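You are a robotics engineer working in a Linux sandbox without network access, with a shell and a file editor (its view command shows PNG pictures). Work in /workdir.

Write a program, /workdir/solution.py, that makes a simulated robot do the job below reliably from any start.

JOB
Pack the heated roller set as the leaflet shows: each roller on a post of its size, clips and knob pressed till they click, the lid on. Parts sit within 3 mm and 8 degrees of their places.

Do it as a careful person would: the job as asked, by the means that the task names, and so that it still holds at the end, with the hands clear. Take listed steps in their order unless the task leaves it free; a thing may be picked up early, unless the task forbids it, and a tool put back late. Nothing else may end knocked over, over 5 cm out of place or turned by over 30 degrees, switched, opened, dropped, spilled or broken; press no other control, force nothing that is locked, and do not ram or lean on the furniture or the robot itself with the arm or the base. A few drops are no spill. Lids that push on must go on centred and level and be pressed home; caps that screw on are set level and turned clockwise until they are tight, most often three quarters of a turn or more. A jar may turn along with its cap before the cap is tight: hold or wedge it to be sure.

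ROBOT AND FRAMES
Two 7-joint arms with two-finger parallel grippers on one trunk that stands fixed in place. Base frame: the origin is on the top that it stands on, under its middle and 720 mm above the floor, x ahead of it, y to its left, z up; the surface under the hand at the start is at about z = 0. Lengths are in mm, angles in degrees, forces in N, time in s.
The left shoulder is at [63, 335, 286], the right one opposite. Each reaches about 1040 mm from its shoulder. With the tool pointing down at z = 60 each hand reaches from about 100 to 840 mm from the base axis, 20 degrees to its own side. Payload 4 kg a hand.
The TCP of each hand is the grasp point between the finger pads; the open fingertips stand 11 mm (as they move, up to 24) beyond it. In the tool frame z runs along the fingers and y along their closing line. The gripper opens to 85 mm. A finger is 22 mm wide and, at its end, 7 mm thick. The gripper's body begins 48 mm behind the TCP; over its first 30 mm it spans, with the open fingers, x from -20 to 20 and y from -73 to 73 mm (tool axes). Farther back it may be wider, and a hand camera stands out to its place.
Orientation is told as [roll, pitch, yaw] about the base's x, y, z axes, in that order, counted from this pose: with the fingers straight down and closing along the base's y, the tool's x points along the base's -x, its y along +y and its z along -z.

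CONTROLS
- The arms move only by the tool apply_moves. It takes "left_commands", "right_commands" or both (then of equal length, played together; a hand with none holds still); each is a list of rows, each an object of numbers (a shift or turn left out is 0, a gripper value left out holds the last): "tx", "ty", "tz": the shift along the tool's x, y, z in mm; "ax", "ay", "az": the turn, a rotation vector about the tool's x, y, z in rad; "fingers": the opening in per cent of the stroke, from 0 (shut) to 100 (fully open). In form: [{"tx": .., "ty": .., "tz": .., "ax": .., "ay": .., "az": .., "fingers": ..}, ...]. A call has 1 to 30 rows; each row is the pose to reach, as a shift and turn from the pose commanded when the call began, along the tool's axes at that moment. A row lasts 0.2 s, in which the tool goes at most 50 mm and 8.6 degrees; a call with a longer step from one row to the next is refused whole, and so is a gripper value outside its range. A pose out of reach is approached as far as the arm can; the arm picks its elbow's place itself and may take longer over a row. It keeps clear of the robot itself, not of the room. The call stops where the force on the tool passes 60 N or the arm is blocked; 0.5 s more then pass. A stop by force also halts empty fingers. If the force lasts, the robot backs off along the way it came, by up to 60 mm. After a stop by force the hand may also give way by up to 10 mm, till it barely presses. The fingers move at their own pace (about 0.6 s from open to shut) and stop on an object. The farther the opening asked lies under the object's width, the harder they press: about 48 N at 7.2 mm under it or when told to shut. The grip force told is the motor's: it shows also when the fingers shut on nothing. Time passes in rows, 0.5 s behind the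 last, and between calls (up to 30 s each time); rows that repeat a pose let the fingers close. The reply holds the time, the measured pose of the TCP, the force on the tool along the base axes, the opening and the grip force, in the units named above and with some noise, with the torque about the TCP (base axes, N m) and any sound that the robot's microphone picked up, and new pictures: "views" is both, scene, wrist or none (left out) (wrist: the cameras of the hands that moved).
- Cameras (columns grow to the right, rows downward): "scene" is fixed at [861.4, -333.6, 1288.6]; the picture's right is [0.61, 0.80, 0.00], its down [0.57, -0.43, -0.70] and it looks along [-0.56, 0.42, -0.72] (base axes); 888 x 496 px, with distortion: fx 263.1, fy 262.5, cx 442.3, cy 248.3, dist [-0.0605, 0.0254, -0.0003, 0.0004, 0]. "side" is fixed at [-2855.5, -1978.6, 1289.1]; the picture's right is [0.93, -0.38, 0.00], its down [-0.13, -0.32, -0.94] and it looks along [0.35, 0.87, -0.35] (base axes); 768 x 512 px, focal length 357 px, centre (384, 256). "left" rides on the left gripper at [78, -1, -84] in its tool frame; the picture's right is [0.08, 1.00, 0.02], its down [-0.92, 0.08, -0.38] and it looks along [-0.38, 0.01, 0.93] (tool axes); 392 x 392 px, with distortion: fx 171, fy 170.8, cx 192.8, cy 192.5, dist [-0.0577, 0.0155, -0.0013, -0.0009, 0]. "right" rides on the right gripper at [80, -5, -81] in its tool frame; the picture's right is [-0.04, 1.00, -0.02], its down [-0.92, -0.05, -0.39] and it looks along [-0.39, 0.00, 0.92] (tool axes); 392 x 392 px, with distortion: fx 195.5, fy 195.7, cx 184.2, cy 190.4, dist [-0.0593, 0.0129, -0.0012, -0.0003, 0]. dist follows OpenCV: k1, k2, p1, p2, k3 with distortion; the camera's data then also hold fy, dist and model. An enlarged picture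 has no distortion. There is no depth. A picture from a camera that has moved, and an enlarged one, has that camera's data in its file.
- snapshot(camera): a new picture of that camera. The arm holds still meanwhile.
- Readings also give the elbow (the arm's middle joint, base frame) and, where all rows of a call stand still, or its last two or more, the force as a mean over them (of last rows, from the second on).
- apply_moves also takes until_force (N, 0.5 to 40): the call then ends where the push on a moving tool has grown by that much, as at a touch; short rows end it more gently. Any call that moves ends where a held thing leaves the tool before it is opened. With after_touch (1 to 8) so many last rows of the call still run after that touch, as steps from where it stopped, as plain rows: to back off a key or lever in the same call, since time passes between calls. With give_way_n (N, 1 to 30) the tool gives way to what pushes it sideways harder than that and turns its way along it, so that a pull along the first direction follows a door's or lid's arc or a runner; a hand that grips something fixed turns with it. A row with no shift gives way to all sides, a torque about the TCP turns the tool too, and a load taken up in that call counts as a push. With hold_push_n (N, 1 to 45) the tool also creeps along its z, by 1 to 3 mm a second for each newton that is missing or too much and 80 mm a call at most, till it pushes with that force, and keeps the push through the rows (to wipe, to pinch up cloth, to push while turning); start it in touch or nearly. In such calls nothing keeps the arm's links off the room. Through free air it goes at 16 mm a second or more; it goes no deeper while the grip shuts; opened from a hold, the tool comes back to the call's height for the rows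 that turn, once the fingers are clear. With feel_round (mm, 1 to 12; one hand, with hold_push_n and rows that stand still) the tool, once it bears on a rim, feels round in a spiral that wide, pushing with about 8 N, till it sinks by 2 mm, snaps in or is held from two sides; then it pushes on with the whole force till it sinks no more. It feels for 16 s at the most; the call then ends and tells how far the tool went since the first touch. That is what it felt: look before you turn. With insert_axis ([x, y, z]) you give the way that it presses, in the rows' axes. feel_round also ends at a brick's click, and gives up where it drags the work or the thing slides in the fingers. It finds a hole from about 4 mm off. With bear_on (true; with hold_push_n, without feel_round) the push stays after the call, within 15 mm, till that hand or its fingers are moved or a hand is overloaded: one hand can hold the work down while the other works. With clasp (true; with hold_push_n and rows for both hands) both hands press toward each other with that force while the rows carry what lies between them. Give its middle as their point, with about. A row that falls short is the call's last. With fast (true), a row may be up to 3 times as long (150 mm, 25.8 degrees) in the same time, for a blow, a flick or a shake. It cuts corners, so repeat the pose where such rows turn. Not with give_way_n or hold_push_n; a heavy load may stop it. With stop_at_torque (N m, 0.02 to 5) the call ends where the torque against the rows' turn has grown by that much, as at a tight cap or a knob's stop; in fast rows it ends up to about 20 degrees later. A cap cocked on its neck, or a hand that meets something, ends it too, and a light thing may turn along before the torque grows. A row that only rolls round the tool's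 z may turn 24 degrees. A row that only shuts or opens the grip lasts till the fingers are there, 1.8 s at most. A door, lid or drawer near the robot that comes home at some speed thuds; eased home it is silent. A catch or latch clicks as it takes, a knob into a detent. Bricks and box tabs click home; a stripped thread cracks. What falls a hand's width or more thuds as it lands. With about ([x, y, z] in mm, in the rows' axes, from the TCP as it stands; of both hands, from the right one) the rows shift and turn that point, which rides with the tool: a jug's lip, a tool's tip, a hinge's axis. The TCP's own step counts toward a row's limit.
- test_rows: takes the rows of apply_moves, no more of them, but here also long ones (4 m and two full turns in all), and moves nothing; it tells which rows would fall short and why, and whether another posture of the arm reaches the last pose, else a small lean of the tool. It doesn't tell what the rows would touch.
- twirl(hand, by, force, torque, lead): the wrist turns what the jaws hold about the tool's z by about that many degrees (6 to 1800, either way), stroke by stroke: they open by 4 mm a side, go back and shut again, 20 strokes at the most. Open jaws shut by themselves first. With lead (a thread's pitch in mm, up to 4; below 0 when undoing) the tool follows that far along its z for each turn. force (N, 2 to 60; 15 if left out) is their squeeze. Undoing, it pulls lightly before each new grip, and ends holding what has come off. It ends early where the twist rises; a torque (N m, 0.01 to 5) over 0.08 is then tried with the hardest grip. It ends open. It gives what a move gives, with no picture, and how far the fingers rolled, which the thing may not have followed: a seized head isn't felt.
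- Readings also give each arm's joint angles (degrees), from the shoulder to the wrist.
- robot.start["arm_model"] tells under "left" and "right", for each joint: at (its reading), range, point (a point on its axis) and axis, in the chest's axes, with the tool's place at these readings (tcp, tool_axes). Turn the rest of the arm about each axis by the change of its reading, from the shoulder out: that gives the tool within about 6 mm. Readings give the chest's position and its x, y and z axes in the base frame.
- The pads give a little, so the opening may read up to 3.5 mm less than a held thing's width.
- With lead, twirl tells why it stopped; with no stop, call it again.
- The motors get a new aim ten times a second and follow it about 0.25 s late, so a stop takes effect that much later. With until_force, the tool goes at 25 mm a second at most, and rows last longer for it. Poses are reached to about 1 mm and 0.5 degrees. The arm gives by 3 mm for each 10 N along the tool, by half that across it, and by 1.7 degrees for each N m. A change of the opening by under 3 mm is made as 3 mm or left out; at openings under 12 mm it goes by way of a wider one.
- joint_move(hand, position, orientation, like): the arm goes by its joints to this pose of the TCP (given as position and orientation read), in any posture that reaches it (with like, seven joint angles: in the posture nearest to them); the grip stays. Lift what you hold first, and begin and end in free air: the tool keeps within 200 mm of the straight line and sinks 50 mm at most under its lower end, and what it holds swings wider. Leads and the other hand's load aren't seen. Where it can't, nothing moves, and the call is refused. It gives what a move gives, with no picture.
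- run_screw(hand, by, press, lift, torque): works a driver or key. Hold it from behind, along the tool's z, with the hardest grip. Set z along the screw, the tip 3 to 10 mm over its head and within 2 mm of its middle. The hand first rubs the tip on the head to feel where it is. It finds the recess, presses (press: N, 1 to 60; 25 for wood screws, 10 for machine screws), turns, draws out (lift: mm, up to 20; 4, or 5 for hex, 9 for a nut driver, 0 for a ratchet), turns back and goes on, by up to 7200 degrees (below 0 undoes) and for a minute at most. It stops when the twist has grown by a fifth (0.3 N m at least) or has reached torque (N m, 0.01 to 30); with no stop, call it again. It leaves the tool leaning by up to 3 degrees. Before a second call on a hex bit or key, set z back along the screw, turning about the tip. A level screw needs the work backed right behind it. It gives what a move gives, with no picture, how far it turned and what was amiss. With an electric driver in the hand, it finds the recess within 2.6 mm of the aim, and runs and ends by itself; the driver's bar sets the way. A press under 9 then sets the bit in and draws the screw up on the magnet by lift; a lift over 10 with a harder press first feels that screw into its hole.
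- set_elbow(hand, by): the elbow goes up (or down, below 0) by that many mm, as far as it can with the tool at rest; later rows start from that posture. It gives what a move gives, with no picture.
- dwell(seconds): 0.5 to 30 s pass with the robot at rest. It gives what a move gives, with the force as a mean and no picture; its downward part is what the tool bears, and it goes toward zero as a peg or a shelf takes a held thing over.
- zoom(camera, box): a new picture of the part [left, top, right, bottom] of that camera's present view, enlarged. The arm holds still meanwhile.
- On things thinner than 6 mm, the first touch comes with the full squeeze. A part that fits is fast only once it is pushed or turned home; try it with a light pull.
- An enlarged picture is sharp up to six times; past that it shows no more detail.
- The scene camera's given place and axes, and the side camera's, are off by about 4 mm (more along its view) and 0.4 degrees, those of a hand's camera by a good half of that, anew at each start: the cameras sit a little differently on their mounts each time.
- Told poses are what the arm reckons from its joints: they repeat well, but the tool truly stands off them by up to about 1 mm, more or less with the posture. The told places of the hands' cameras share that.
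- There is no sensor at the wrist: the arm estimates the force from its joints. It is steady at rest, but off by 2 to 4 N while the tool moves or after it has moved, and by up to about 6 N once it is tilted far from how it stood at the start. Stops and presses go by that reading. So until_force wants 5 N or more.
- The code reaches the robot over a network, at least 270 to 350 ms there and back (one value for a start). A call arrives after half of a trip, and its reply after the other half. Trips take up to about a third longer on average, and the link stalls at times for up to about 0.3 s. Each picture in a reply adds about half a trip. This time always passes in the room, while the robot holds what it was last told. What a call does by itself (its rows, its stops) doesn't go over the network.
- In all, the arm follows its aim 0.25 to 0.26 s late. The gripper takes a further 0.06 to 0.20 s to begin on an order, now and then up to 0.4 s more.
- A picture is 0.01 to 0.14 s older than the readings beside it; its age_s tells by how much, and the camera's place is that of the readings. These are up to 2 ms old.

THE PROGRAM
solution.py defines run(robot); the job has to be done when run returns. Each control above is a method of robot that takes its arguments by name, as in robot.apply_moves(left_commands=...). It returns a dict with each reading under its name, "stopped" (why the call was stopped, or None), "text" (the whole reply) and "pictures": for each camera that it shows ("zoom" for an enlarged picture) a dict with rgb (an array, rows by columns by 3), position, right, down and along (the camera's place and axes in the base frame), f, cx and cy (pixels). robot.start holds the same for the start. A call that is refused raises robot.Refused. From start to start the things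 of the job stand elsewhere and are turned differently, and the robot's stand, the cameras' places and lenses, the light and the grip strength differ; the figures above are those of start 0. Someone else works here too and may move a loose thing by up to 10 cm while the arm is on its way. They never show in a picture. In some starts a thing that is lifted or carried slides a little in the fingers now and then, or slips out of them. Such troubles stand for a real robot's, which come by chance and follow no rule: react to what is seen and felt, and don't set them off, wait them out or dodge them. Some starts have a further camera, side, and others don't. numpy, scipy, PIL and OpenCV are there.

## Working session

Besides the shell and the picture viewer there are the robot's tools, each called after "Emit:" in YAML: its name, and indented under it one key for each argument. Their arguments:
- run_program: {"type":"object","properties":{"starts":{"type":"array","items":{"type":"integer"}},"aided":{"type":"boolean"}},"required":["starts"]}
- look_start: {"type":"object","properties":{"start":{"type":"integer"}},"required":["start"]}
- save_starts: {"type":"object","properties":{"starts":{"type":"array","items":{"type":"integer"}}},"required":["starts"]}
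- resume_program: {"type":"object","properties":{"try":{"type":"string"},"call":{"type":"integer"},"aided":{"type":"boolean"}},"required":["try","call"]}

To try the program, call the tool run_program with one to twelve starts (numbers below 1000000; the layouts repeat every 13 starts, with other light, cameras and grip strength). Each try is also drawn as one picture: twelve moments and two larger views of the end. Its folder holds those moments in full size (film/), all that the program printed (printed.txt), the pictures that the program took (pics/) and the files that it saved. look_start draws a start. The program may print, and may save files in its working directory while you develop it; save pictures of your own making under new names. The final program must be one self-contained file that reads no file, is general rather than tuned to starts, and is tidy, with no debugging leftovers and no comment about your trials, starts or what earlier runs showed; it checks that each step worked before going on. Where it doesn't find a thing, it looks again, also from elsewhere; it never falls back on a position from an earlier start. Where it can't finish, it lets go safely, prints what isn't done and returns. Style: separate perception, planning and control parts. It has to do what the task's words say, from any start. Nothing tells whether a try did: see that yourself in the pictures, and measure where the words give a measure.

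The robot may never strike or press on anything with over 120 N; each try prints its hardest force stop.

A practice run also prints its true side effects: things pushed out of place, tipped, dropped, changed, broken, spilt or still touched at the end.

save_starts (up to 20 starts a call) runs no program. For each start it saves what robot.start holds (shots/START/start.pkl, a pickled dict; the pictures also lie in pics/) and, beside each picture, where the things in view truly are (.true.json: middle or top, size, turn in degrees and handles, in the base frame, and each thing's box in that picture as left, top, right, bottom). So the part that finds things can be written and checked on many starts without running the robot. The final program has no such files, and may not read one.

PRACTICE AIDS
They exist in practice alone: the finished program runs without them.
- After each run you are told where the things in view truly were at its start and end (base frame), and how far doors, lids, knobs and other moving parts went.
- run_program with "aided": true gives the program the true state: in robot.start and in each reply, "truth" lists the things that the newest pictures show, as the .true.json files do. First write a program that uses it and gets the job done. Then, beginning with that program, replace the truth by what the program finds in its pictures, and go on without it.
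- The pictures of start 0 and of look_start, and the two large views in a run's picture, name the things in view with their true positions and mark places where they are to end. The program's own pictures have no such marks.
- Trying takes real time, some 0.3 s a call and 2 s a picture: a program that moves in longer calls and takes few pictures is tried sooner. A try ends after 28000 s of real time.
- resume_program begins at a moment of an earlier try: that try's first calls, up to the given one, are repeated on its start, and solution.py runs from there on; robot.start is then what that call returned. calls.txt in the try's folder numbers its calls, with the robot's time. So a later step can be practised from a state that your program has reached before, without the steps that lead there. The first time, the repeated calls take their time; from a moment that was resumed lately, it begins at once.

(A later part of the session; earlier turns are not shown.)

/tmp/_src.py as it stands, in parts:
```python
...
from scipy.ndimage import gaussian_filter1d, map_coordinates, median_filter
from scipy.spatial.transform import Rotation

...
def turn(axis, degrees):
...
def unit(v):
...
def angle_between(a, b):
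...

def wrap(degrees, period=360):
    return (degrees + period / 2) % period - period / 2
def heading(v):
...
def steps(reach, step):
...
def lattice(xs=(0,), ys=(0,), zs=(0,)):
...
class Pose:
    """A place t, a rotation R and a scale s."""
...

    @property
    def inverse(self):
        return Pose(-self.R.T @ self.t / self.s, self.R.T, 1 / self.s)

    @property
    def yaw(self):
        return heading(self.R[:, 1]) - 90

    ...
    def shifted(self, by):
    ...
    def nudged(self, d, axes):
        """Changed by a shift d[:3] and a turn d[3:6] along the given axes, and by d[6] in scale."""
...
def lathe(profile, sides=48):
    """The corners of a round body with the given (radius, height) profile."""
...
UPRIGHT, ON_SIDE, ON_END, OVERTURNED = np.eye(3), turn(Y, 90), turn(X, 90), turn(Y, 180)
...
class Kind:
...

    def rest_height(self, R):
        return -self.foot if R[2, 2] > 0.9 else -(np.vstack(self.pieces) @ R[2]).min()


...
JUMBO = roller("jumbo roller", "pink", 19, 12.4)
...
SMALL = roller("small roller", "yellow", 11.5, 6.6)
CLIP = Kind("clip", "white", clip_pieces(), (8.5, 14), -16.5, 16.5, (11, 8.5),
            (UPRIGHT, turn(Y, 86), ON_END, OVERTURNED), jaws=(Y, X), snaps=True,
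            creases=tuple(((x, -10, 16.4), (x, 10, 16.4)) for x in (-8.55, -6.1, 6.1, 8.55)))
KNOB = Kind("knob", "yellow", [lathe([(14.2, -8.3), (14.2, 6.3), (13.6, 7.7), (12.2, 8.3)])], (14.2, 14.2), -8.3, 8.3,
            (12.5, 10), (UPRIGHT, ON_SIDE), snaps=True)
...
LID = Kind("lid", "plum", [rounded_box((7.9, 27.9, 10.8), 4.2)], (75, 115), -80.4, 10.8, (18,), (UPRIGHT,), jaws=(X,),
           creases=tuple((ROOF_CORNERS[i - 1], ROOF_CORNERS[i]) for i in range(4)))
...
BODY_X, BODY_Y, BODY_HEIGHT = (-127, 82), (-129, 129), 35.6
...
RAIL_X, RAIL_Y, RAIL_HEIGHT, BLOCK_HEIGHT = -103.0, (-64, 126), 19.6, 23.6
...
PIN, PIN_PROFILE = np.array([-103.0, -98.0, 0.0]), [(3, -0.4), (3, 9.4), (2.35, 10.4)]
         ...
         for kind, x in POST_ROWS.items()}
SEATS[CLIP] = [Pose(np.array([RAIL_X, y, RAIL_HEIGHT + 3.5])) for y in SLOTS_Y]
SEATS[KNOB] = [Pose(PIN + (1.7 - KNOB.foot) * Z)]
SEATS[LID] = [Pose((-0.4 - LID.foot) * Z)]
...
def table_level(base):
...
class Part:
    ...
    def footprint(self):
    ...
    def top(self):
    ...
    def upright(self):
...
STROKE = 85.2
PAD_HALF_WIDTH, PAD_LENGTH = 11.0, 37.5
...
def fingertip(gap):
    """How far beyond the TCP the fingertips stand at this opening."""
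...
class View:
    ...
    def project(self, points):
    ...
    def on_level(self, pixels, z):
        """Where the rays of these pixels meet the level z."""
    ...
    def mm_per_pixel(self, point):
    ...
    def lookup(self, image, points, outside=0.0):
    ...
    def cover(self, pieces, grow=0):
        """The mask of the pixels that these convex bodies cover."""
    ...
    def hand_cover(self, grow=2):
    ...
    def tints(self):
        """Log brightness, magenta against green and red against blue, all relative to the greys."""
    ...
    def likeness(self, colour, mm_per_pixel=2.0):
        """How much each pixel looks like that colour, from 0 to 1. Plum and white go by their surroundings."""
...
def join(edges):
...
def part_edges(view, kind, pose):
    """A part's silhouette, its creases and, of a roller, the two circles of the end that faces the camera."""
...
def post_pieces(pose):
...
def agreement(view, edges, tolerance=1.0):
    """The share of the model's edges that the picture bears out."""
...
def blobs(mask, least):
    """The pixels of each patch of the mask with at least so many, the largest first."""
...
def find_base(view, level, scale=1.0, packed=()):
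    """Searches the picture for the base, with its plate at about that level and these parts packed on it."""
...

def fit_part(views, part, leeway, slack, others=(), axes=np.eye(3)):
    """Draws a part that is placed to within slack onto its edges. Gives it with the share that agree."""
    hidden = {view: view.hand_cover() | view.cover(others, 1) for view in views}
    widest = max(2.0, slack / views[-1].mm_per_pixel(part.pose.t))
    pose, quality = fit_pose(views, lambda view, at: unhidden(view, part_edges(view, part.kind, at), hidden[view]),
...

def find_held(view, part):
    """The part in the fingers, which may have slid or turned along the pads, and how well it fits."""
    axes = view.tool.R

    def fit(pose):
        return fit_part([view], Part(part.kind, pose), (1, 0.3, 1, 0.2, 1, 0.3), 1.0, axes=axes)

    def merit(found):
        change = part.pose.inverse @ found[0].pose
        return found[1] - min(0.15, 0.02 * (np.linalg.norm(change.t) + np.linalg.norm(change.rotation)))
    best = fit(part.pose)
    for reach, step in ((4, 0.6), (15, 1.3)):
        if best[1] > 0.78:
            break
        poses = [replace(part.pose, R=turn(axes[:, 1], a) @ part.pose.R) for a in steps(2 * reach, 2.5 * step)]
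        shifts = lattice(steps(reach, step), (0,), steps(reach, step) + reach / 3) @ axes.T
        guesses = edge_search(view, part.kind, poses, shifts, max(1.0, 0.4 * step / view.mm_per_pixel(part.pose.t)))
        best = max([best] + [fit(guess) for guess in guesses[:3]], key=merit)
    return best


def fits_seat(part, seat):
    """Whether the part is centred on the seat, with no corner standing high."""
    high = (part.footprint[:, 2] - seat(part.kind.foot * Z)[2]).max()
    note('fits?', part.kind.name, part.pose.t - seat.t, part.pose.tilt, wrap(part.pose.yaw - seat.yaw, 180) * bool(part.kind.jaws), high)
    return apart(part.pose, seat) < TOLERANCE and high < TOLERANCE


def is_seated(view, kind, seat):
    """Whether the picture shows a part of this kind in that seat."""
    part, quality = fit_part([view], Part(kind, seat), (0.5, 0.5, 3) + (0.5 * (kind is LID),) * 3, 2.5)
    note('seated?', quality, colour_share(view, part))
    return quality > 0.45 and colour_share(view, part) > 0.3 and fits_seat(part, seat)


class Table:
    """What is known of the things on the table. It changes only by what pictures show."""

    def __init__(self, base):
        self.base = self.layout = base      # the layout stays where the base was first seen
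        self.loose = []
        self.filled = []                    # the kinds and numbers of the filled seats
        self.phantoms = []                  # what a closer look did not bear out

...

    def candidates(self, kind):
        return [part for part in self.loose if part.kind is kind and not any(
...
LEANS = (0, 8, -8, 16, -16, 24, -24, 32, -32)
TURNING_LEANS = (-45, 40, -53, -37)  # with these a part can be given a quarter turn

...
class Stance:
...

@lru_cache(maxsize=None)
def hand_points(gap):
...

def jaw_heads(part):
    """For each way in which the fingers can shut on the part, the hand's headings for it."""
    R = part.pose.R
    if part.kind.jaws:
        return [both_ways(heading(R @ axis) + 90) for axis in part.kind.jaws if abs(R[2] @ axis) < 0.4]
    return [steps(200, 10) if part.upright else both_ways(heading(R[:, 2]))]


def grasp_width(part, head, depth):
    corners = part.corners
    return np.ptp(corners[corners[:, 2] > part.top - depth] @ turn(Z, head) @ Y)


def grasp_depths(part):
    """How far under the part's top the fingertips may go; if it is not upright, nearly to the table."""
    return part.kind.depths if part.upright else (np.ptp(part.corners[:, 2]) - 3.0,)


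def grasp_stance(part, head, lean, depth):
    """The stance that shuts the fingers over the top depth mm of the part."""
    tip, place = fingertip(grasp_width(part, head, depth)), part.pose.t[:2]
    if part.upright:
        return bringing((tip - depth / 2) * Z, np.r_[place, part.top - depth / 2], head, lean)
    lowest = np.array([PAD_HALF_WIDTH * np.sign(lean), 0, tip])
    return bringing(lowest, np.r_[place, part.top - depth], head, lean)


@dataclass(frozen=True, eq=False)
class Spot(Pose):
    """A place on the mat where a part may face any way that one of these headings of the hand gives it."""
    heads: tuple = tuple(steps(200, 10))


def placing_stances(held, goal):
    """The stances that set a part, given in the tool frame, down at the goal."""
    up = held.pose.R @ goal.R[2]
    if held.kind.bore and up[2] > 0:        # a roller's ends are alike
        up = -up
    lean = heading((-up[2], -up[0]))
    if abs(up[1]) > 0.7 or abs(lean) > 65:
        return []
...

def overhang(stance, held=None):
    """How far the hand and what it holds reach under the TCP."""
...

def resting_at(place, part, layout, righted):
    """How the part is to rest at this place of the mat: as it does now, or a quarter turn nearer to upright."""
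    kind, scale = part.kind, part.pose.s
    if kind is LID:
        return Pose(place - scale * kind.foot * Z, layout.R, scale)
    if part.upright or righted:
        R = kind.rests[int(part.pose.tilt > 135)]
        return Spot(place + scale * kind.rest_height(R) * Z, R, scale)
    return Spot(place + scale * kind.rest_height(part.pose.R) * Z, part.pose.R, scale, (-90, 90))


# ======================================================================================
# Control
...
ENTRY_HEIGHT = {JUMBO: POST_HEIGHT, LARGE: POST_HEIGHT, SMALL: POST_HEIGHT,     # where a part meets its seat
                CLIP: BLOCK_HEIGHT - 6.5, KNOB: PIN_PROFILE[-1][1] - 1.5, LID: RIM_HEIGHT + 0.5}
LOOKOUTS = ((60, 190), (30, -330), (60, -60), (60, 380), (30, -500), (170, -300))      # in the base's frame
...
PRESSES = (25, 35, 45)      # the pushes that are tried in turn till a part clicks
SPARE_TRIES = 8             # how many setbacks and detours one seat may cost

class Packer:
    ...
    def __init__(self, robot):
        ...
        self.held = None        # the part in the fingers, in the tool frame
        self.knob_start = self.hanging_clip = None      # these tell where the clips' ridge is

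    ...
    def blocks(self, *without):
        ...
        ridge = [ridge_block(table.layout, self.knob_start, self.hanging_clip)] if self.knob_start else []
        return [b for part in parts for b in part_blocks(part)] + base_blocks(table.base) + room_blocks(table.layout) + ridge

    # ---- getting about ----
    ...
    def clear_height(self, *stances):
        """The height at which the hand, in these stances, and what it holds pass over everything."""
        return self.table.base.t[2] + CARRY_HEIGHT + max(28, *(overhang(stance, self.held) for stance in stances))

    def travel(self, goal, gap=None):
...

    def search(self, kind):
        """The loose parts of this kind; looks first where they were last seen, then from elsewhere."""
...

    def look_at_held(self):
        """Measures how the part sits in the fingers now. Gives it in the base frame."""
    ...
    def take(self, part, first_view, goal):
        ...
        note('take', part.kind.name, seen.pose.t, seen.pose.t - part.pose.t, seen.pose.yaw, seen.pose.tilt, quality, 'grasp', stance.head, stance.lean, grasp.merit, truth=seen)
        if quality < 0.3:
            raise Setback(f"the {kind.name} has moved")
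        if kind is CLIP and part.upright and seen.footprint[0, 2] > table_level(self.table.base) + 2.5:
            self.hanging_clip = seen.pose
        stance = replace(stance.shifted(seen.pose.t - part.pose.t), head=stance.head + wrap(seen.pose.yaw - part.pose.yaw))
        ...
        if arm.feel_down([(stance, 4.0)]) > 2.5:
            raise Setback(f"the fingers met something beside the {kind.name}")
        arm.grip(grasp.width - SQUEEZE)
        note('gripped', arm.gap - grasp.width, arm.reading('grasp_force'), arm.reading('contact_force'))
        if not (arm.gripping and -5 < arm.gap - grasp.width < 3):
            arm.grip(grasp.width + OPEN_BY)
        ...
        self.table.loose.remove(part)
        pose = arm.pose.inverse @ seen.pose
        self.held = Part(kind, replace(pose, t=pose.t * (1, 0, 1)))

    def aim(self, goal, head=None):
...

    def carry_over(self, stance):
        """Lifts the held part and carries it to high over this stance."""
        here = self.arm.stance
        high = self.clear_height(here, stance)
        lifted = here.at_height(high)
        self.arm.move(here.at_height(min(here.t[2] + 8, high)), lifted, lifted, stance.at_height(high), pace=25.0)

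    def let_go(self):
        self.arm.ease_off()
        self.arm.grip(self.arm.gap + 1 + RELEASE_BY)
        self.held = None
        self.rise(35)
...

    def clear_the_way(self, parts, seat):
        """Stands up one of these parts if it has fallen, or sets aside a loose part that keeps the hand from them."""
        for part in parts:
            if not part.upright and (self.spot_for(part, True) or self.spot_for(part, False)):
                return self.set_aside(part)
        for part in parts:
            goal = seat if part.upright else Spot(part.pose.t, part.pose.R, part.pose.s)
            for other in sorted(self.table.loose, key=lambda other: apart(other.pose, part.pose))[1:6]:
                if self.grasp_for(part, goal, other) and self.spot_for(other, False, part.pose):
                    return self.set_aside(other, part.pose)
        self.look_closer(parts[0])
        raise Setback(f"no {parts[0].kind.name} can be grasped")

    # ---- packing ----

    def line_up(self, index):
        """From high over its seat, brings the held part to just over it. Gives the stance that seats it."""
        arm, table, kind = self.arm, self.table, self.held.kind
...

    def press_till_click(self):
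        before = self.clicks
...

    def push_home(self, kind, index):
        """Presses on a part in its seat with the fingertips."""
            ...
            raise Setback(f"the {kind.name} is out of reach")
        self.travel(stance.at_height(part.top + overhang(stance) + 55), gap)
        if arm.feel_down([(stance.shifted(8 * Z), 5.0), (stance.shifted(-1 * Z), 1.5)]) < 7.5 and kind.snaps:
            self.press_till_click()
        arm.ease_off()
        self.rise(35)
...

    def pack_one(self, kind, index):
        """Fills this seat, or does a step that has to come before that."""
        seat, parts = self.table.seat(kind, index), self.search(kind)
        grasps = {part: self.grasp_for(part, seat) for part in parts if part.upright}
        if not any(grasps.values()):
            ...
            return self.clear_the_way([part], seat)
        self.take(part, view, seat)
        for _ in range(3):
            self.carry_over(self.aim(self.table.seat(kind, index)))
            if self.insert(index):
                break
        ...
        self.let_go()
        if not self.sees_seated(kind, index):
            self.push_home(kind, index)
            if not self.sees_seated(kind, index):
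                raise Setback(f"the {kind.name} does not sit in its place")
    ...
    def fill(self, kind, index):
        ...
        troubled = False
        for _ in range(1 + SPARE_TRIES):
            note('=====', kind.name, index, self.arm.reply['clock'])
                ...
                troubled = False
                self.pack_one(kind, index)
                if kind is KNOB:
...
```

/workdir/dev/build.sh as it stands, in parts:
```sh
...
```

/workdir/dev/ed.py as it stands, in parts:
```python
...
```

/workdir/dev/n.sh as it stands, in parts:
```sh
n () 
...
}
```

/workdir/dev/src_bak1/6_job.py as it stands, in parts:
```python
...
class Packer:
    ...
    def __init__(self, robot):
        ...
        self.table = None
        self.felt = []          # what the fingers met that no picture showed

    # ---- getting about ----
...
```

View /tmp/m.png

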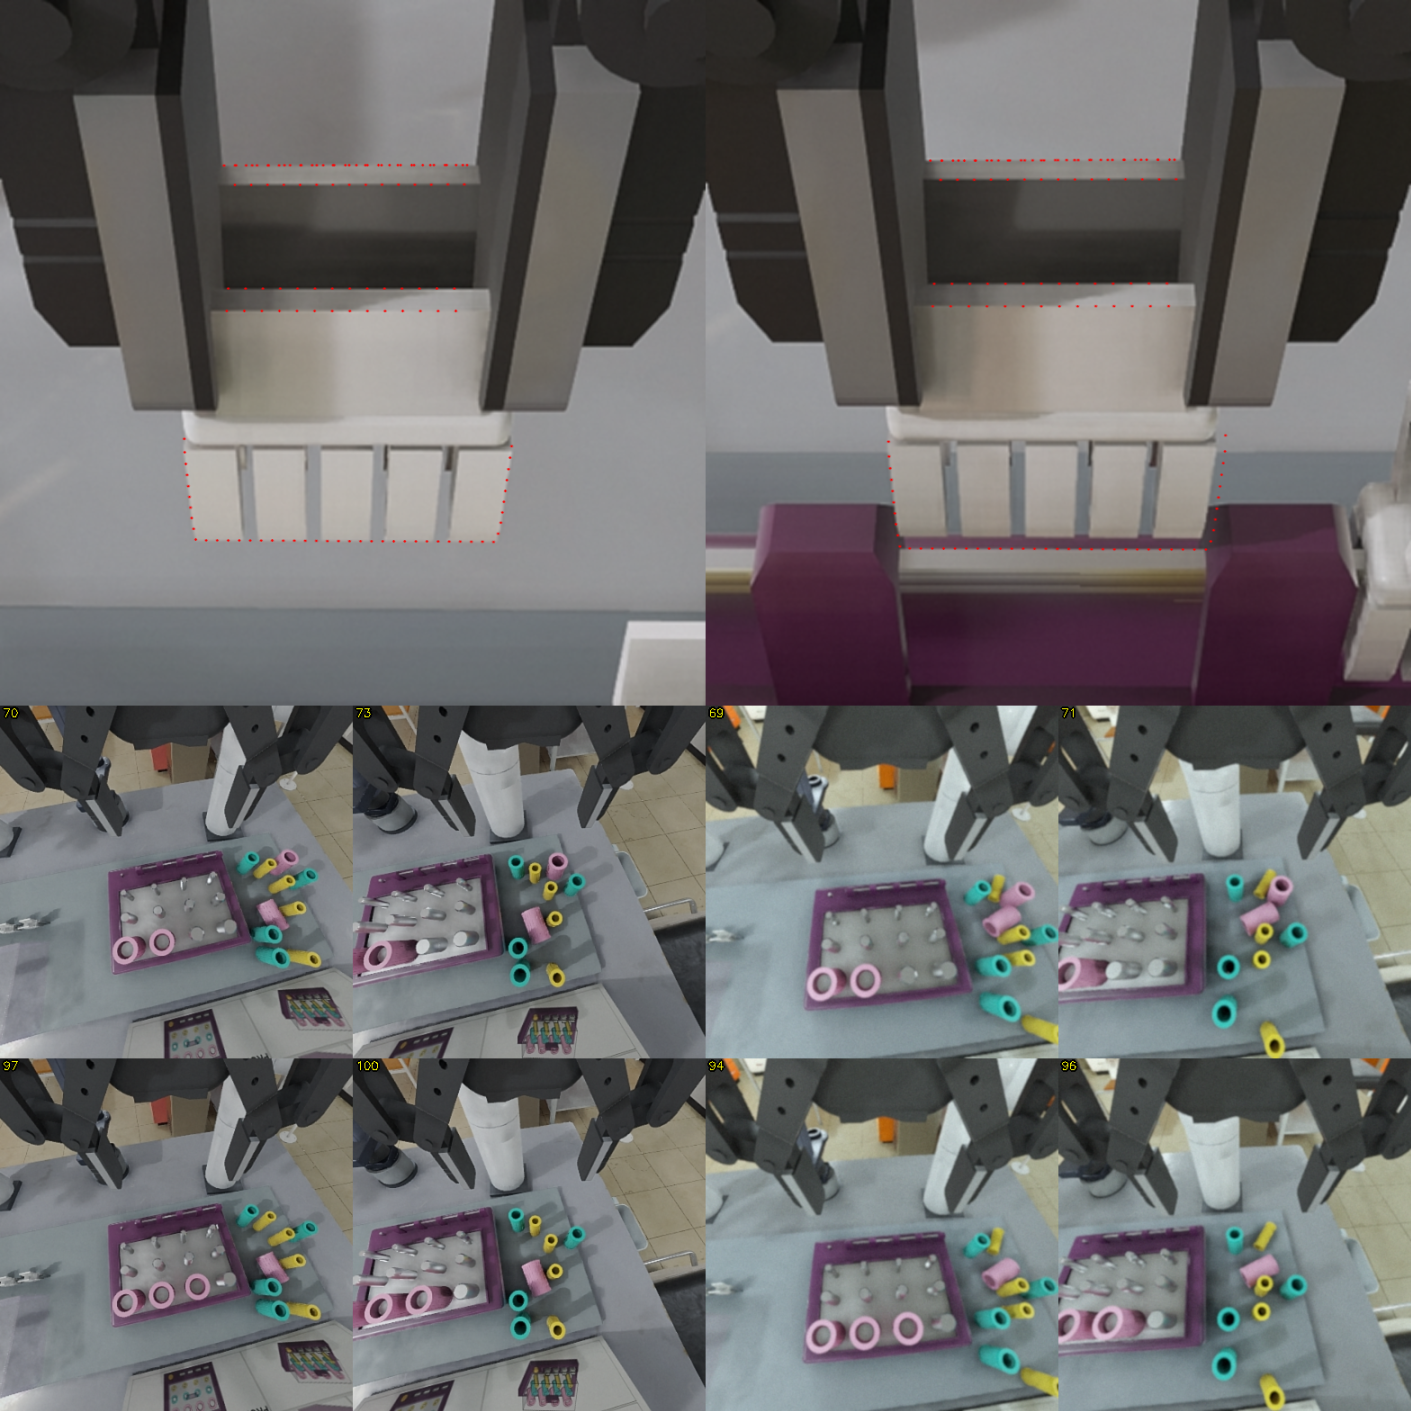

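```bash
cd /workdir/dev; cat > /tmp/a.py <<'E'
exec(open('d.py').read())
C=[]
for s,i,t in((1,373,(264.48,-353.73,15.56)),(6,434,(256.74,-371.13,14.62)),(7,347,(323.69,-332.46,13.42)),(7,390,(255.59,-52.27,13.58)),(11,373,(259.75,-373.73,18.7)),(11,414,(205.87,-81.16,18.16))):
    L,V,M=load('012_start%d'%s);C.append((V[i-2],V[i],np.array(t)))
for r,h,c in((14.2,8.3,2),(14.0,8.3,2),(14.0,8.5,2),(13.95,8.5,1.6),(14.0,8.5,1.6),(14.0,8.3,1.4),(14.05,8.5,2),(14,8.7,2)):
    K=replace(KNOB,pieces=[lathe([(r,-h),(r,h-c),(r-.3*c,h-.3*c),(r-c,h)])])
    o=[]
    for a,b,t in C:
        p,q=fit_part([a],Part(K,Pose(t)),(3,3,4,0,0,0),2);p2,q2=fit_part([a,b],p,(3,3,4,0,0,0),3);p3,q3=fit_part([b],p2,(3,3,4,0,0,0),1)
        o.append((p.pose.t[2]-p2.pose.t[2],p3.pose.t[2]-p2.pose.t[2],p2.pose.t[2]-t[2],q,q2,agreement(b,part_edges(b,K,p2.pose),0.7)))
    print(r,h,c,np.mean(o,0),np.std(o,0)[:3])
E
python /tmp/a.py; cd ../runs; . ../dev/n.sh; for s in 1 6 7 11; do awk '/===== clip/{p=1} /===== knob/{p=0} p' 012_start$s/notes.txt | grep -E "pressed|fits" | cut -c1-80 | awk '{ if ($2=="pressed") printf "P%s/%s ", $3,$4; else {sub(/.*clip/,""); sub(/\].*/,"]"); printf "%s; ", $0}}'; echo; done; grep -h gripped 012*/notes.txt | awk '{print int($4/4)*4}' | sort -n | uniq -c | tr '\n' ' '; grep -h "seated?" 012*/notes.txt | awk '{print $3,$4}' | sort -n | head -5;  grep -h " take " 012*/notes.txt | sed 's/ grasp.*//' | awk '{print $NF,$3}' | sort -n | head -5; grep -h " base " 012*/notes.txt | awk '{print $NF}' | sort -n | head -4
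```

```text
14.2 8.3 2 [-3.29 -0.39  0.    0.98  0.68  0.57] [0.18 0.26 0.  ]
14.0 8.3 2 [-0.58  0.46  0.3   0.98  0.89  0.58] [0.29 0.37 0.22]
14.0 8.5 2 [-0.66 -0.17  0.18  0.98  0.91  0.52] [0.25 0.36 0.15]
13.95 8.5 1.6 [-0.15 -0.32  0.03  0.98  0.91  0.46] [0.24 0.34 0.12]
14.0 8.5 1.6 [-0.82 -0.53 -0.05  0.98  0.91  0.48] [0.22 0.31 0.1 ]
14.0 8.3 1.4 [-0.9  -0.19  0.02  0.98  0.9   0.57] [0.23 0.33 0.11]
14.05 8.5 2 [-1.33 -0.39  0.1   0.98  0.92  0.51] [0.22 0.31 0.11]
14 8.7 2 [-0.66 -0.78 -0.02  0.98  0.85  0.44] [0.21 0.36 0.12]
P25/1  [-0.2   0.96 -1.36]; P25/2  [-0.42  0.13 -0.39];  [ 2.59  0.12 18.05]; P25/3  [0.2  0.07 0.34]; P25/4  [ 0.28 -0.7  -0.36]; 
P25/1  [-0.62  0.29 -1.23]; P25/2  [-0.32  0.32 -0.84]; P25/3  [-0.38 -0.01 -0.82]; P25/3 P35/4 P25/4 P35/4 P45/4  [ 0.05 -0.13 -0.95]; 
P25/0 P35/1  [-0.09  0.5  -1.1 ]; P25/2  [-0.61  0.65 -1.93]; P25/3  [-0.15  0.23 -1.1 ]; P25/4  [-0.39 -0.02 -0.79]; 
 [-0.29  0.52 16.27]; P25/0 P35/1  [-0.09  0.46 -0.27]; P25/1 P35/2  [ 0.43  0.04 -0.45]; P25/2 P35/3  [-0.04 -0.05 -0.76]; P25/3 P35/4  [-0.58 -0.23 -1.05]; 
     18 28      24 32      19 36      21 40       4 44       2 48 0.595 0.8
0.61 0.812
0.615 0.825
0.62 0.821
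0.625 0.812
0.44 jumbo
0.476 lid
0.555 jumbo
0.642 knob
0.642 knob
0.624
0.66
0.665
0.668
```

```bash
cd /workdir/dev; python - <<'E'
from ed import ed
ed(1,'[lathe([(14.2, -8.3), (14.2, 6.3), (13.6, 7.7), (12.2, 8.3)])], (14.2, 14.2), -8.3, 8.3','[lathe([(14, -8.4), (14, 6.6), (13.5, 7.9), (12.2, 8.4)])], (14, 14), -8.4, 8.4',
'(1.7 - KNOB.foot)','(1.0 - KNOB.foot)','RAIL_HEIGHT + 3.5','RAIL_HEIGHT + 3.0',
'from scipy.spatial','from scipy.optimize import minimize\nfrom scipy.spatial',
'''def wrap(''','''def swing(a, b):
    """The shortest turn that takes the direction a to b."""
    return turn(unit(np.cross(a, b) + 1e-6 * np.cross(a, Y)), angle_between(a, b))


def wrap(''',
'''    def rest_height(self, R):
        return -self.foot if R[2, 2] > 0.9 else -(np.vstack(self.pieces) @ R[2]).min()
''','''    @property
    def radius(self):
        return np.linalg.norm(np.vstack(self.pieces), axis=1).max()

    def rest_height(self, R):
        return -self.foot if R[2, 2] > 0.9 else -(np.vstack(self.pieces) @ R[2]).min()
''')
ed(3,('def find_held(','def fits_seat'),'''def find_held(view, part):
    """The part in the fingers, which may have slid or turned along the pads, and how well it fits."""
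    axes, coarseness = view.tool.R, view.mm_per_pixel(part.pose.t)

    def fit(pose, looseness):
        leeway = (0.2 * looseness * coarseness, 0.3, 0.3 * looseness * coarseness, 0.2, 0.7 * looseness * coarseness, 0.3)
        return fit_part([view], Part(part.kind, pose), leeway, 1.0, axes=axes)

    def merit(found):
        change = part.pose.inverse @ found[0].pose
        return found[1] - min(0.15, 0.02 * (np.linalg.norm(change.t) + np.linalg.norm(change.rotation)))
    best = fit(part.pose, 1)
    for reach, step, freely in ((9, 0.5, False), (4, 0.6, True), (15, 1.3, True)):     # straight down is likeliest
        if best[1] > 0.78:
            break
        poses = [replace(part.pose, R=turn(axes[:, 1], a) @ part.pose.R) for a in steps(2 * reach * freely, 2.5 * step)]
        shifts = lattice(steps(reach * freely, step), (0,), steps(reach, step) + reach / 3)
        shifts = shifts @ axes.T if freely else -shifts
        guesses = edge_search(view, part.kind, poses, shifts, max(1.0, 0.4 * step / coarseness))
        best = max([best] + [fit(guess, 8 if freely else 1) for guess in guesses[:3]], key=merit)
    return best


# ---- parts that have fallen, and may lie anywhere and any way ----

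def patch_near(view, kind, place, hidden):
    """The mask of the patches of the kind's colour that a part at about this place can account for."""
    coarseness = view.mm_per_pixel(place)
    coloured = ((view.likeness(kind.colour, coarseness) > 0.5) & ~hidden).astype(np.uint8)
    coloured = cv2.morphologyEx(coloured, cv2.MORPH_OPEN, np.ones((int(0.12 * kind.radius / coarseness) | 1,) * 2))
    mask = np.zeros(hidden.shape, bool)
    for pixels in blobs(coloured, 0.08 * (kind.radius / coarseness) ** 2):
        if np.linalg.norm(pixels.mean(0) - view.project(place)) * coarseness < kind.radius + 8:
            mask[pixels[:, 1], pixels[:, 0]] = True
    return mask


def triangulate(views, masks):
    """The point nearest to the rays through the masks' middles."""
    rays = [unit(view.on_level(np.argwhere(mask).mean(0)[::-1], 0)[0] - view.camera.t) for view, mask in zip(views, masks)]
    across = [np.eye(3) - np.outer(ray, ray) for ray in rays]
    return np.linalg.solve(sum(across), sum(a @ view.camera.t for a, view in zip(across, views)))


def overlap_with(views, masks, kind, others):
    """A function that tells how well a part at a pose covers the masks, where the others may hide some of it."""
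    shrink, corners = 4, np.vstack(kind.pieces)
    cuts = np.cumsum([len(piece) for piece in kind.pieces])[:-1]
    patches = [mask[::shrink, ::shrink] for mask in masks]
    bare = [(~mask * np.where(view.cover(others) | view.hand_cover(), 0.15, 1.0))[::shrink, ::shrink]
            for view, mask in zip(views, masks)]

    def overlap(pose):
        shared = whole = 0.0
        for view, patch, cost in zip(views, patches, bare):
            drawn = np.zeros(patch.shape, np.uint8)
            for piece in np.split(np.rint(view.project(pose(corners)) * 8 / shrink).astype(np.int32), cuts):
                cv2.fillConvexPoly(drawn, cv2.convexHull(piece), 1, shift=3)
            shared += drawn[patch].sum()
            whole += patch.sum() + (drawn * cost).sum()
        return shared / whole
    return overlap


def right_way_up(views, part):
    """Settles what the outline of a round part leaves open: which of its ends is its top."""
    pose = part.pose
    if part.kind.bore:
        wrong = pose.tilt > 90
    elif part.kind is KNOB:     # its socket is underneath
        view = max(views, key=lambda view: abs(unit(pose.inverse(view.camera.t))[2]))
        facing = np.sign(pose.inverse(view.camera.t)[2])
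        middle, ring = (np.median(view.lookup(view.tints()[0], pose(lathe([(r, facing * KNOB.top)])))) for r in (1.5, 7))
        note('socket', ring - middle, facing)
        wrong = (ring - middle > 0.15) == (facing > 0)
    else:
        wrong = False
    return Part(part.kind, replace(pose, R=pose.R @ OVERTURNED)) if wrong else part


def fit_stray(views, kind, place, scale, hidden, others):
    """The part at about this place in any attitude, from several views of it; None if they show none."""
    for _ in range(2):
        masks = [patch_near(view, kind, place, mask) for view, mask in zip(views, hidden)]
        seen = [i for i, mask in enumerate(masks) if mask.any()]
        if len(seen) < 2:
            return None
        place = triangulate([views[i] for i in seen], [masks[i] for i in seen])
    overlap = overlap_with(views, masks, kind, others)
    attitudes = [turn(Z, yaw) @ turn(Y, tilt) @ turn(Z, spin)
                 for tilt in range(0, 1 if kind is LID else 181 if kind is CLIP else 91, 30)
                 for yaw in range(0, 360, 30 if tilt % 180 else 360) for spin in range(0, 180, 30 if kind.jaws else 180)]
    strides, fits = np.vstack([np.zeros(6), np.diag([4.0, 4, 4, 14, 14, 14])]), []
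    for guess in sorted((Pose(place, R, scale) for R in attitudes), key=overlap)[-(14 if kind is CLIP else 5):]:
        step = minimize(lambda d: -overlap(guess.nudged(d, np.eye(3))), np.zeros(6), method="Nelder-Mead",
                        options={"initial_simplex": strides, "maxfev": 130}).x
        part, quality = fit_part(views, Part(kind, guess.nudged(step, np.eye(3))), (1, 1, 1, 3, 3, 3), 2.0,
                                 [view.cover(others, 1) & ~mask for view, mask in zip(views, grown(masks))])
        fits.append((overlap(part.pose), quality, part))
    covered, quality, part = max(fits, key=lambda fit: fit[0] + 0.7 * fit[1])
    note('stray', kind.name, part.pose.t, part.pose.R[:, 2], covered, quality, truth=part)
    return right_way_up(views, part) if covered + 0.7 * quality > 0.85 else None


def grown(masks):
    return [cv2.dilate(mask.astype(np.uint8), np.ones((9, 9))) > 0 for mask in masks]


# ---- packed parts, and all that is known ----

''',
('def fit_part(','    widest = max(2.0, slack'),'''def fit_part(views, part, leeway, slack, masks=None, axes=np.eye(3)):
    """Draws a part that is placed to within slack onto its edges outside the masks. Gives it with the share that agree."""
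    hidden = {view: view.hand_cover() | (masks[i] if masks else False) for i, view in enumerate(views)}
''',
('    def candidates(',None),'''    def doubted(self, kind, place):
        return any(other is kind and np.linalg.norm(where - place) < 8 for other, where in self.phantoms)

    def candidates(self, kind):
        return [part for part in self.loose if part.kind is kind and not self.doubted(kind, part.pose.t)]

    def accounted_for(self, view, kind):
        """The pixels in which the kind's colour is no sign of a part that is missing."""
        alike = [part for part in self.loose + self.packed(self.base) if part.kind.colour == kind.colour]
        return outside_work_area(view, self.layout) | view.cover([piece for part in alike for piece in part.pieces], 2)

    def sightings(self, view, kind):
        """Places where the picture shows a patch of the kind's colour that no known part explains."""
        level = self.base.t[2] + 60 * (kind is LID)
        coarseness = view.mm_per_pixel(view.on_level(view.size / 2, level)[0])
        coloured = (view.likeness(kind.colour, coarseness) > 0.5) & ~self.accounted_for(view, kind)
        coloured = cv2.morphologyEx(coloured.astype(np.uint8), cv2.MORPH_OPEN, np.ones((3, 3)))
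        area = (kind.radius / coarseness) ** 2
        places = [view.on_level(pixels.mean(0), level)[0] for pixels in blobs(coloured, 0.25 * area) if len(pixels) < 6 * area]
        return [place for place in places
                if np.linalg.norm((place - view.camera.t)[:2]) < SURVEY_RADIUS and not self.doubted(kind, place)]

    def standing_at(self, view, kind, place):
        """The part of this kind that a close picture shows upright on the mat at about this place, if any."""
        parts = [part for part in self.parts_in(view, [kind.colour]) if np.linalg.norm(part.pose.t - place) < 12]
        return next((part for part in parts if part.kind is kind and right_way_up([view], part).upright), None)

    def stray_at(self, views, kind, place):
        """The part of this kind that these pictures show at about this place in any attitude, if any."""
        others = post_pieces(self.base) + [piece for part in self.loose + self.packed(self.base) for piece in part.pieces]
        return fit_stray(views, kind, place, self.base.s, [self.accounted_for(view, kind) for view in views], others)
''',
"# what a closer look did not bear out","# kinds and places that a closer look did not bear out")
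ed(4,'TURNING_LEANS = (-45, 40, -53, -37)  # with these a part can be given a quarter turn','TURNING_LEANS = (-45, 40, -53, -37, -25, 25)      # with these a part can be given up to a quarter turn',
('def jaw_heads(','def overhang'),'''def jaw_heads(part):
    """For each way in which the fingers can shut on the part, the hand's headings for it."""
    R, kind = part.pose.R, part.kind
    if kind.jaws:
        axes = kind.jaws if part.upright else (*kind.jaws, Z)
        steepest = max(0.4, min(abs(R[2] @ axis) for axis in axes))
        return [both_ways(heading(R @ axis) + 90) for axis in axes if abs(R[2] @ axis) <= steepest]
    if abs(R[2, 2]) > 0.99:
        return [steps(200, 10)]
    return [both_ways(heading(R[:, 2]) + across) for across in ((0, 90) if abs(R[2, 2]) < 0.2 else (0,))]


def pinches(part):
    """Where the fingertips may end up between the jaws, the best first."""
    if part.upright:
        return [part.pose((part.kind.top - depth) * Z) for depth in part.kind.depths]
    thickness = part.kind.half[0] if part.kind.bore else np.ptp(part.corners[:, 2]) / 2
    return [part.pose(along * Z) - under * Z for along in ((0, 14, -14) if part.kind.bore else (0,))
            for under in (thickness - 2.5, thickness - 5, 0.25 * thickness)]


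def grasp_width(part, head, pinch):
    corners = part.corners
    return np.ptp(corners[corners[:, 2] > pinch[2]] @ turn(Z, head) @ Y)


def grasp_stance(part, head, lean, pinch):
    """The stance that shuts the fingers on the part from its top down to the pinch."""
    tip, depth = fingertip(grasp_width(part, head, pinch)), part.top - pinch[2]
    across = turn(Z, head) @ Y
    pinch = pinch + across * (across @ (part.pose.t - pinch))
    if part.upright:
        return bringing((tip - depth / 2) * Z, pinch + depth / 2 * Z, head, lean)
    return bringing(np.array([PAD_HALF_WIDTH * np.clip(lean / 35, -1, 1), 0, tip]), pinch, head, lean)


def squared_up(held):
    """The part, given in the tool frame, as the pads centre and align it."""
    R = held.pose.R
    axis = R[:, np.argmax(abs(R[1]))] if held.kind.jaws else R[:, 2]
    aligned = axis * ((0, 1, 0) if held.kind.jaws or abs(axis[1]) > 0.7 else (1, 0, 1))
    return Part(held.kind, Pose(held.pose.t * (1, 0, 1), swing(axis, aligned) @ R, held.pose.s))


class Spot(Pose):
    """A place on the mat where it does not matter which way a part faces."""


def placing_stances(held, goal):
    """The stances that set a part, given in the tool frame, down at the goal."""
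    up = held.pose.R @ goal.R[2]
    if held.kind.bore and up[2] > 0:        # a roller's ends are alike
        up = -up
    lean = heading((-up[2], -up[0]))
    if abs(up[1]) > 0.7 or abs(lean) > 65:
        return []
    hanging = Stance(np.zeros(3), 0, lean).pose @ held.pose
    if 45 < goal.tilt < 135:                # laid across the arm's reach, it is easiest to stand up
        heads = both_ways(90 - heading(hanging.R[:, 2]))
    elif held.kind.jaws and not isinstance(goal, Spot):
        heads = both_ways(goal.yaw - hanging.yaw)
    else:
        heads = steps(200, 10)
    return [bringing(held.pose.t, goal.t, head, lean) for head in heads]


def plan_grasp(shoulder, part, goal, blocks):
    """The best grasp of the part with which it can also be set down at the goal, if there is one."""
    here, there, best = blocks_near(blocks, part.pose.t), blocks_near(blocks, goal.t), None
    leans = TURNING_LEANS if 45 < abs(part.pose.tilt - goal.tilt) else LEANS
    for lean, (rank, pinch), (way, heads) in product(leans, enumerate(pinches(part)), enumerate(jaw_heads(part))):
        handicap = (2.0 if part.upright else 1.0) * rank + 2.0 * way
        if best and best.merit > 2 * (AMPLE + 2 - 0.06 * abs(lean)) - handicap - 1.5:
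            continue
        width = grasp_width(part, heads[0], pinch)
        merit, stance = best_stance(shoulder, [grasp_stance(part, h, lean, pinch) for h in heads], width + OPEN_BY, here)
        if stance:
            held = squared_up(Part(part.kind, stance.pose.inverse @ part.pose))
            merit += best_stance(shoulder, placing_stances(held, goal), width + RELEASE_BY, there)[0] - handicap
            if merit > (best.merit if best else -np.inf):
                best = Grasp(stance, width, merit)
    return best


''',
('def resting_at(',None),'''def resting_at(place, part, layout, righted):
    """How the part is to rest at this place of the mat: much as it does now, or a quarter turn nearer to upright."""
    kind, scale, up = part.kind, part.pose.s, part.pose.R[2]
    if kind is LID:
        return Pose(place - scale * kind.foot * Z, layout.R, scale)
    if part.upright or righted:
        R = kind.rests[int(part.pose.tilt > 135)]
    else:
        sides = [X, -X, Y, -Y] if kind.jaws else [unit(up * (1, 1, 0))]
        R = swing(max([Z, -Z] + sides, key=up.dot), Z)
    return Spot(place + scale * kind.rest_height(R) * Z, R, scale)
''')
ed(6,
'''        self.knob_start = self''','''        self.felt = []          # what the fingers met that no picture showed
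        self.knob_start = self''',
'''        return [b for part in parts for b in part_blocks(part)] + base_blocks(table.base) + room_blocks(table.layout) + ridge
''','''        fixed = base_blocks(table.base) + room_blocks(table.layout) + ridge + self.felt
        return fixed + [block for part in parts for block in part_blocks(part)]
''',
'''        return self.table.base.t[2] + CARRY_HEIGHT + max(28, *(overhang(stance, self.held) for stance in stances))
''','''        over = max([self.table.base.t[2] + CARRY_HEIGHT] + [part.top + 12 for part in self.table.loose])
        return over + max(28, *(overhang(stance, self.held) for stance in stances))
''',
('    def search(self','    def look_at_held'),'''    def search(self, kind, thoroughly):
        """The loose parts of this kind. A thorough search goes on till none is missing, or it finds one astray."""
        table = self.table
        wanted = sum(other is kind for other, _ in table.free_seats())
        places = [table.layout((x, y, 290)) for x, y in LOOKOUTS]
        known = table.candidates(kind)
        if known:
            places[:2] = sorted(places[:2], key=lambda place: np.linalg.norm(place - known[0].pose.t))
        elif not kind.bore:
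            places[:2] = places[1::-1]
        for place in places:
            view = self.look_from(place)
            table.survey(view)
            note('survey', ' '.join(p.kind.name[:2] + ('' if p.upright else '_') for p in table.loose))
            self.knob_start = self.knob_start or next((k.pose for k in table.candidates(KNOB) if k.pose.t[1] < 0), None)
            if len(table.candidates(kind)) >= (wanted if thoroughly else 1):
                break
            for sighting in table.sightings(view, kind)[:2 * thoroughly]:
                stray, _ = self.examine(kind, sighting)
                if stray:
                    return [stray]
        if not table.candidates(kind):
            table.phantoms.clear()
            raise Setback(f"no loose {kind.name} is to be seen")
        return table.candidates(kind)

    def examine(self, kind, place):
        """Looks down on a place, and from two sides unless a part of this kind plainly stands there.

        Gives the part, or None, and the first picture.
        """
        def look(aside, margin):
            self.travel(self.arm.eye_at(np.r_[place[:2] + (10, aside), max(table.base.t[2], place[2] - 55) + 190]), STROKE)
            return self.arm.zoom(place + lattice((-a, a), (-b, b)), margin)
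        table, (a, b) = self.table, np.maximum(kind.half, 0.6 * kind.radius)
        view = look(0, 32)
        part = table.standing_at(view, kind, place) or table.stray_at([view, look(80, 45), look(-80, 45)], kind, place)
        if part:
            table.loose.append(part)
        else:
            table.phantoms.append((kind, place))
        return part, view

    def look_closer(self, part):
        """The part as closer pictures show it, and the one from above."""
        self.table.loose.remove(part)
        seen, view = self.examine(part.kind, part.pose.t)
        if seen is None:
            raise Setback(f"the {part.kind.name} is not where it seemed to be")
        return seen, view

''',
'''            raise Setback(f"the fingers met something beside the {kind.name}")
''','''            self.felt += fingertip_blocks(arm.stance, arm.gap)
            raise Setback(f"the fingers met something beside the {kind.name}")
        arm.ease_off()
''',
'-5 < arm.gap - grasp.width < 3','-(5 if part.upright else 9) < arm.gap - grasp.width < 4',
'''        pose = arm.pose.inverse @ seen.pose
        self.held = Part(kind, replace(pose, t=pose.t * (1, 0, 1)))
''','''        self.held, self.felt = squared_up(Part(kind, arm.pose.inverse @ seen.pose)), []
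''',
'''        if quality < 0.3:
            raise Setback(f"the {kind.name} has moved")
        if kind is CLIP and part.upright and seen.footprint[0, 2] > table_level(self.table.base) + 2.5:
''','''        if quality < (0.3 if part.upright else 0.15):
            raise Setback(f"the {kind.name} has moved")
        if kind is CLIP and part.pose.tilt < 1 and 2.5 < seen.footprint[0, 2] - table_level(self.table.base) < 8:
''',
('    def carry_over(','    def let_go'),'''    def carry_over(self, stance):
        """Lifts the held part and carries it to high over this stance; clips go along the rail, not over the rollers."""
        here, base = self.arm.stance, self.table.base
        high = self.clear_height(here, stance)
        lifted = here.at_height(max(high, here.t[2] + 15))
        way = [here.shifted(8 * Z), lifted, lifted]
        if self.held.kind is CLIP and base.inverse(here.t)[1] < BODY_Y[0] < base.inverse(stance.t)[1]:
            way.append(replace(stance, t=base((RAIL_X, BODY_Y[0] - 10, 0))).at_height(high))
        self.arm.move(*way, stance.at_height(lifted.t[2]), pace=25.0)

''',
('    def clear_the_way(','    # ---- packing'),'''    def clear_the_way(self, parts, seat):
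        """Stands up one of these parts if it has fallen, or sets aside a loose part that keeps the hand from them."""
        for part in parts:
            if self.spot_for(part, True) or self.spot_for(part, False):
                return self.set_aside(part)
        for part in parts:
            goal = seat if part.upright else resting_at(part.pose.t + 100 * Z, part, self.table.layout, False)
            others = sorted((other for other in self.table.loose if other is not part),
                            key=lambda other: min(block.distance(part.pose.t) for block in part_blocks(other)))[:6]
            count = next((n for n in range(1, len(others) + 1) if self.grasp_for(part, goal, *others[:n])), 0)
            for other in (others[:count][::-1] + others[count:] if count else []):
                if self.spot_for(other, False, part.pose):
                    return self.set_aside(other, part.pose)
        self.felt = []
        self.set_aside(parts[0])

'''),
ed(6,
('    def press_till_click(','    def push_home'),'''    def press_till_click(self, forces):
        before = self.clicks
        for force in forces:
            self.arm.press(force, 6)
            note('pressed', force, self.clicks, self.arm.pose.t, self.arm.reading('contact_force'))
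            if self.clicks > before or self.arm.reply["stopped"]:
                break

    def insert(self, index):
        """Lowers the held part into its seat, and presses it as hard as the grip bears. Tells whether it went in."""
        arm, kind, clicks = self.arm, self.held.kind, self.clicks
        stance, entry = self.line_up(index), ENTRY_HEIGHT[kind]
        heights = ((entry + 3, 1.5), (max(entry - 5, 3), 2.0), (3, 5.0), (-1, 1.5))
        caught = SNAP_TRAVEL if kind.snaps else 2.0
        if arm.feel_down([(stance.shifted(z * Z), pace) for z, pace in heights], 10.0) > caught:
            arm.press(12, 4, feel_round=3)
            note('felt round', arm.pose.t - stance.t, arm.reading('contact_force'))
        went_in = arm.pose.t[2] - stance.t[2] < caught
        if went_in and self.clicks == clicks and not kind.bore:
            self.press_till_click([12 if kind is LID else min(28, 0.72 * float(arm.reading("grasp_force")))])
        arm.ease_off()
        return fits_seat(self.look_at_held(), self.table.seat(kind, index)) if kind is LID else went_in

''',
'''        if arm.feel_down([(stance.shifted(8 * Z), 5.0), (stance.shifted(-1 * Z), 1.5)]) < 7.5 and kind.snaps:
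            self.press_till_click()
''','''        if arm.feel_down([(stance.shifted(8 * Z), 5.0), (stance.shifted(-1 * Z), 1.5)]) < SNAP_TRAVEL + 1 and kind.snaps:
            self.press_till_click(PRESSES)
''',
'''        self.travel(stance.at_height(part.top + overhang(stance) + 55), gap)
''','''        self.travel(stance.at_height(part.top + overhang(stance) + 55), gap)
        arm.grip(gap)
''',
'''        self.take(part, view, seat)
        for _ in range(3):
''','''        self.take(part, view, seat)
        clicks = self.clicks
        for _ in range(3):
''',
'''        if not self.sees_seated(kind, index):
            self.push_home(kind, index)
''','''        if (kind.snaps and self.clicks <= clicks) or not self.sees_seated(kind, index):
            self.push_home(kind, index)
''',
'def pack_one(self, kind, index):','def pack_one(self, kind, index, thoroughly):','self.search(kind)\n','self.search(kind, thoroughly)\n',
'for _ in range(1 + SPARE_TRIES):','for attempt in range(1 + SPARE_TRIES):','self.pack_one(kind, index)','self.pack_one(kind, index, attempt > 0)',
'SPARE_TRIES = 8 ','SNAP_TRAVEL = 7.0           # a clip or the knob that has gone in but not yet clicked stands less high than this\nSPARE_TRIES = 12',
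'CLIP: BLOCK_HEIGHT - 6.5, KNOB: PIN_PROFILE[-1][1] - 1.5','CLIP: BLOCK_HEIGHT - 6, KNOB: PIN_PROFILE[-1][1]')
ed(4,'''@lru_cache(''','''def fingertip_blocks(stance, gap):
    """What the fingertips rest on in this stance."""
    tips = [stance.pose((PAD_HALF_WIDTH * np.clip(stance.lean / 8, -1, 1), side * (gap / 2 + 3.5), fingertip(gap)))
            for side in (1, -1)]
    return [Block(Pose(tip, turn(Z, stance.head)), (8, 3)) for tip in tips]


@lru_cache(''')
E
./build.sh
cat > fake.py <<'E'
exec(open('/workdir/dev/d.py').read())
import re
def fake(run,upto,side='left'):
    L,V,M=load(run)
    class R: start=L[0][2];Refused=KeyError
    P=Packer(R);P.arm=P.arms[side=='right']
    zs=sorted(V)[4:8]
    cam=[V[i].camera for i in zs]
    f,b,q=calibrate([V[i] for i in zs],find_base(V[zs[0]],36),0)
    P.table=T=Table(b)
    cur=None
    for l in open('/workdir/runs/%s/notes.txt'%run):
        m=re.match(r'#(\d+) ===== (.*) (\d) ',l)
        if m and int(m[1])<=upto: cur=(m[2],int(m[3]))
    for k,i in T.free_seats():
        if (k.name,i)==cur: break
        T.filled.append((k,i))
    return P,T,L,V
def show(parts): return [(p.kind.name[:2],p.pose.t.round().tolist(),round(p.pose.tilt)) for p in parts]
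E
cat > /tmp/a.py <<'E'
exec(open('fake.py').read())
for run,i in(('012_start3',100),('012_start4',96)):
    P,T,L,V=fake(run,i);T.survey(V[i]);print(show(T.loose))
    def sa(part,shun=None):
        spot=P.spot_for(part,True,shun) or P.spot_for(part,False,shun);g=P.grasp_for(part,spot)
        print('aside',show([part]),spot.t,spot.tilt,g.stance.head,g.stance.lean,g.width,g.merit)
        T.loose.remove(part);R=turn(Z,90)@ON_SIDE if spot.tilt>45 else UPRIGHT;T.loose.append(Part(part.kind,Pose(spot.t,R)))
    P.set_aside=sa
    for k in(JUMBO,SMALL):
      for _ in range(5):
        c=[p for p in T.candidates(k) if not p.upright]
        if not c: break
        t0=time.time();P.clear_the_way(c,T.seat(k,3));print('%.1fs'%(time.time()-t0))
E
python /tmp/a.py
```

```text
1854 solution.py
[('ju', [328.0, 383.0, 19.0], 90), ('la', [209.0, 353.0, 31.0], 0), ('la', [258.0, 466.0, 31.0], 0), ('la', [400.0, 352.0, 31.0], 0), ('la', [363.0, 351.0, 33.0], 0), ('sm', [266.0, 416.0, 30.0], 0), ('sm', [408.0, 407.0, 31.0], 0), ('sm', [226.0, 390.0, 32.0], 0), ('sm', [321.0, 417.0, 30.0], 0)]
aside [('ju', [328.0, 383.0, 19.0], 90)] [377.1  -34.04  21.1 ] 89.9999999999427 -73.89542454351715 -8 59.99999996254434 9.11453497967431
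3.7s
aside [('ju', [377.0, -34.0, 21.0], 90)] [377.1  -34.04  32.1 ] 0.0 90.0 -45 38.0 9.52
1.3s
[('ju', [268.0, 408.0, 30.0], 90), ('la', [213.0, 365.0, 41.0], 0), ('la', [304.0, 458.0, 42.0], 0), ('la', [347.0, 354.0, 45.0], 0), ('la', [401.0, 349.0, 43.0], 0), ('sm', [299.0, 410.0, 43.0], 0), ('sm', [339.0, 402.0, 43.0], 0), ('sm', [193.0, 428.0, 20.0], 90)]
aside [('ju', [268.0, 408.0, 30.0], 90)] [303.64 -44.74  30.57] 89.9999999999427 25.66811975890778 8 59.99999996464308 10.731986000639877
2.8s
aside [('ju', [304.0, -45.0, 31.0], 90)] [303.64 -44.74  41.57] 0.0 -90.0 40 38.0 9.399999999999999
1.1s
aside [('sm', [193.0, 428.0, 20.0], 90)] [210.49 450.16  23.07] 89.9999999999427 57.362676843815166 24 59.99999995026115 6.716899244207561
2.2s
aside [('sm', [210.0, 450.0, 23.0], 90)] [390.09 462.14  41.57] 0.0 90.0 40 23.00000000000003 5.5600000000000005
1.2sTraceback (most recent call last):
  File "<stdin>", line 266, in <module>
  File "/workdir/dev/ed.py", line 8, in ed
    assert s.count(a)==1,(s.count(a),a);s=s.replace(a,b)
           ^^^^^^^^^^^^^
AssertionError: (2, '        self.knob_start = self')
```

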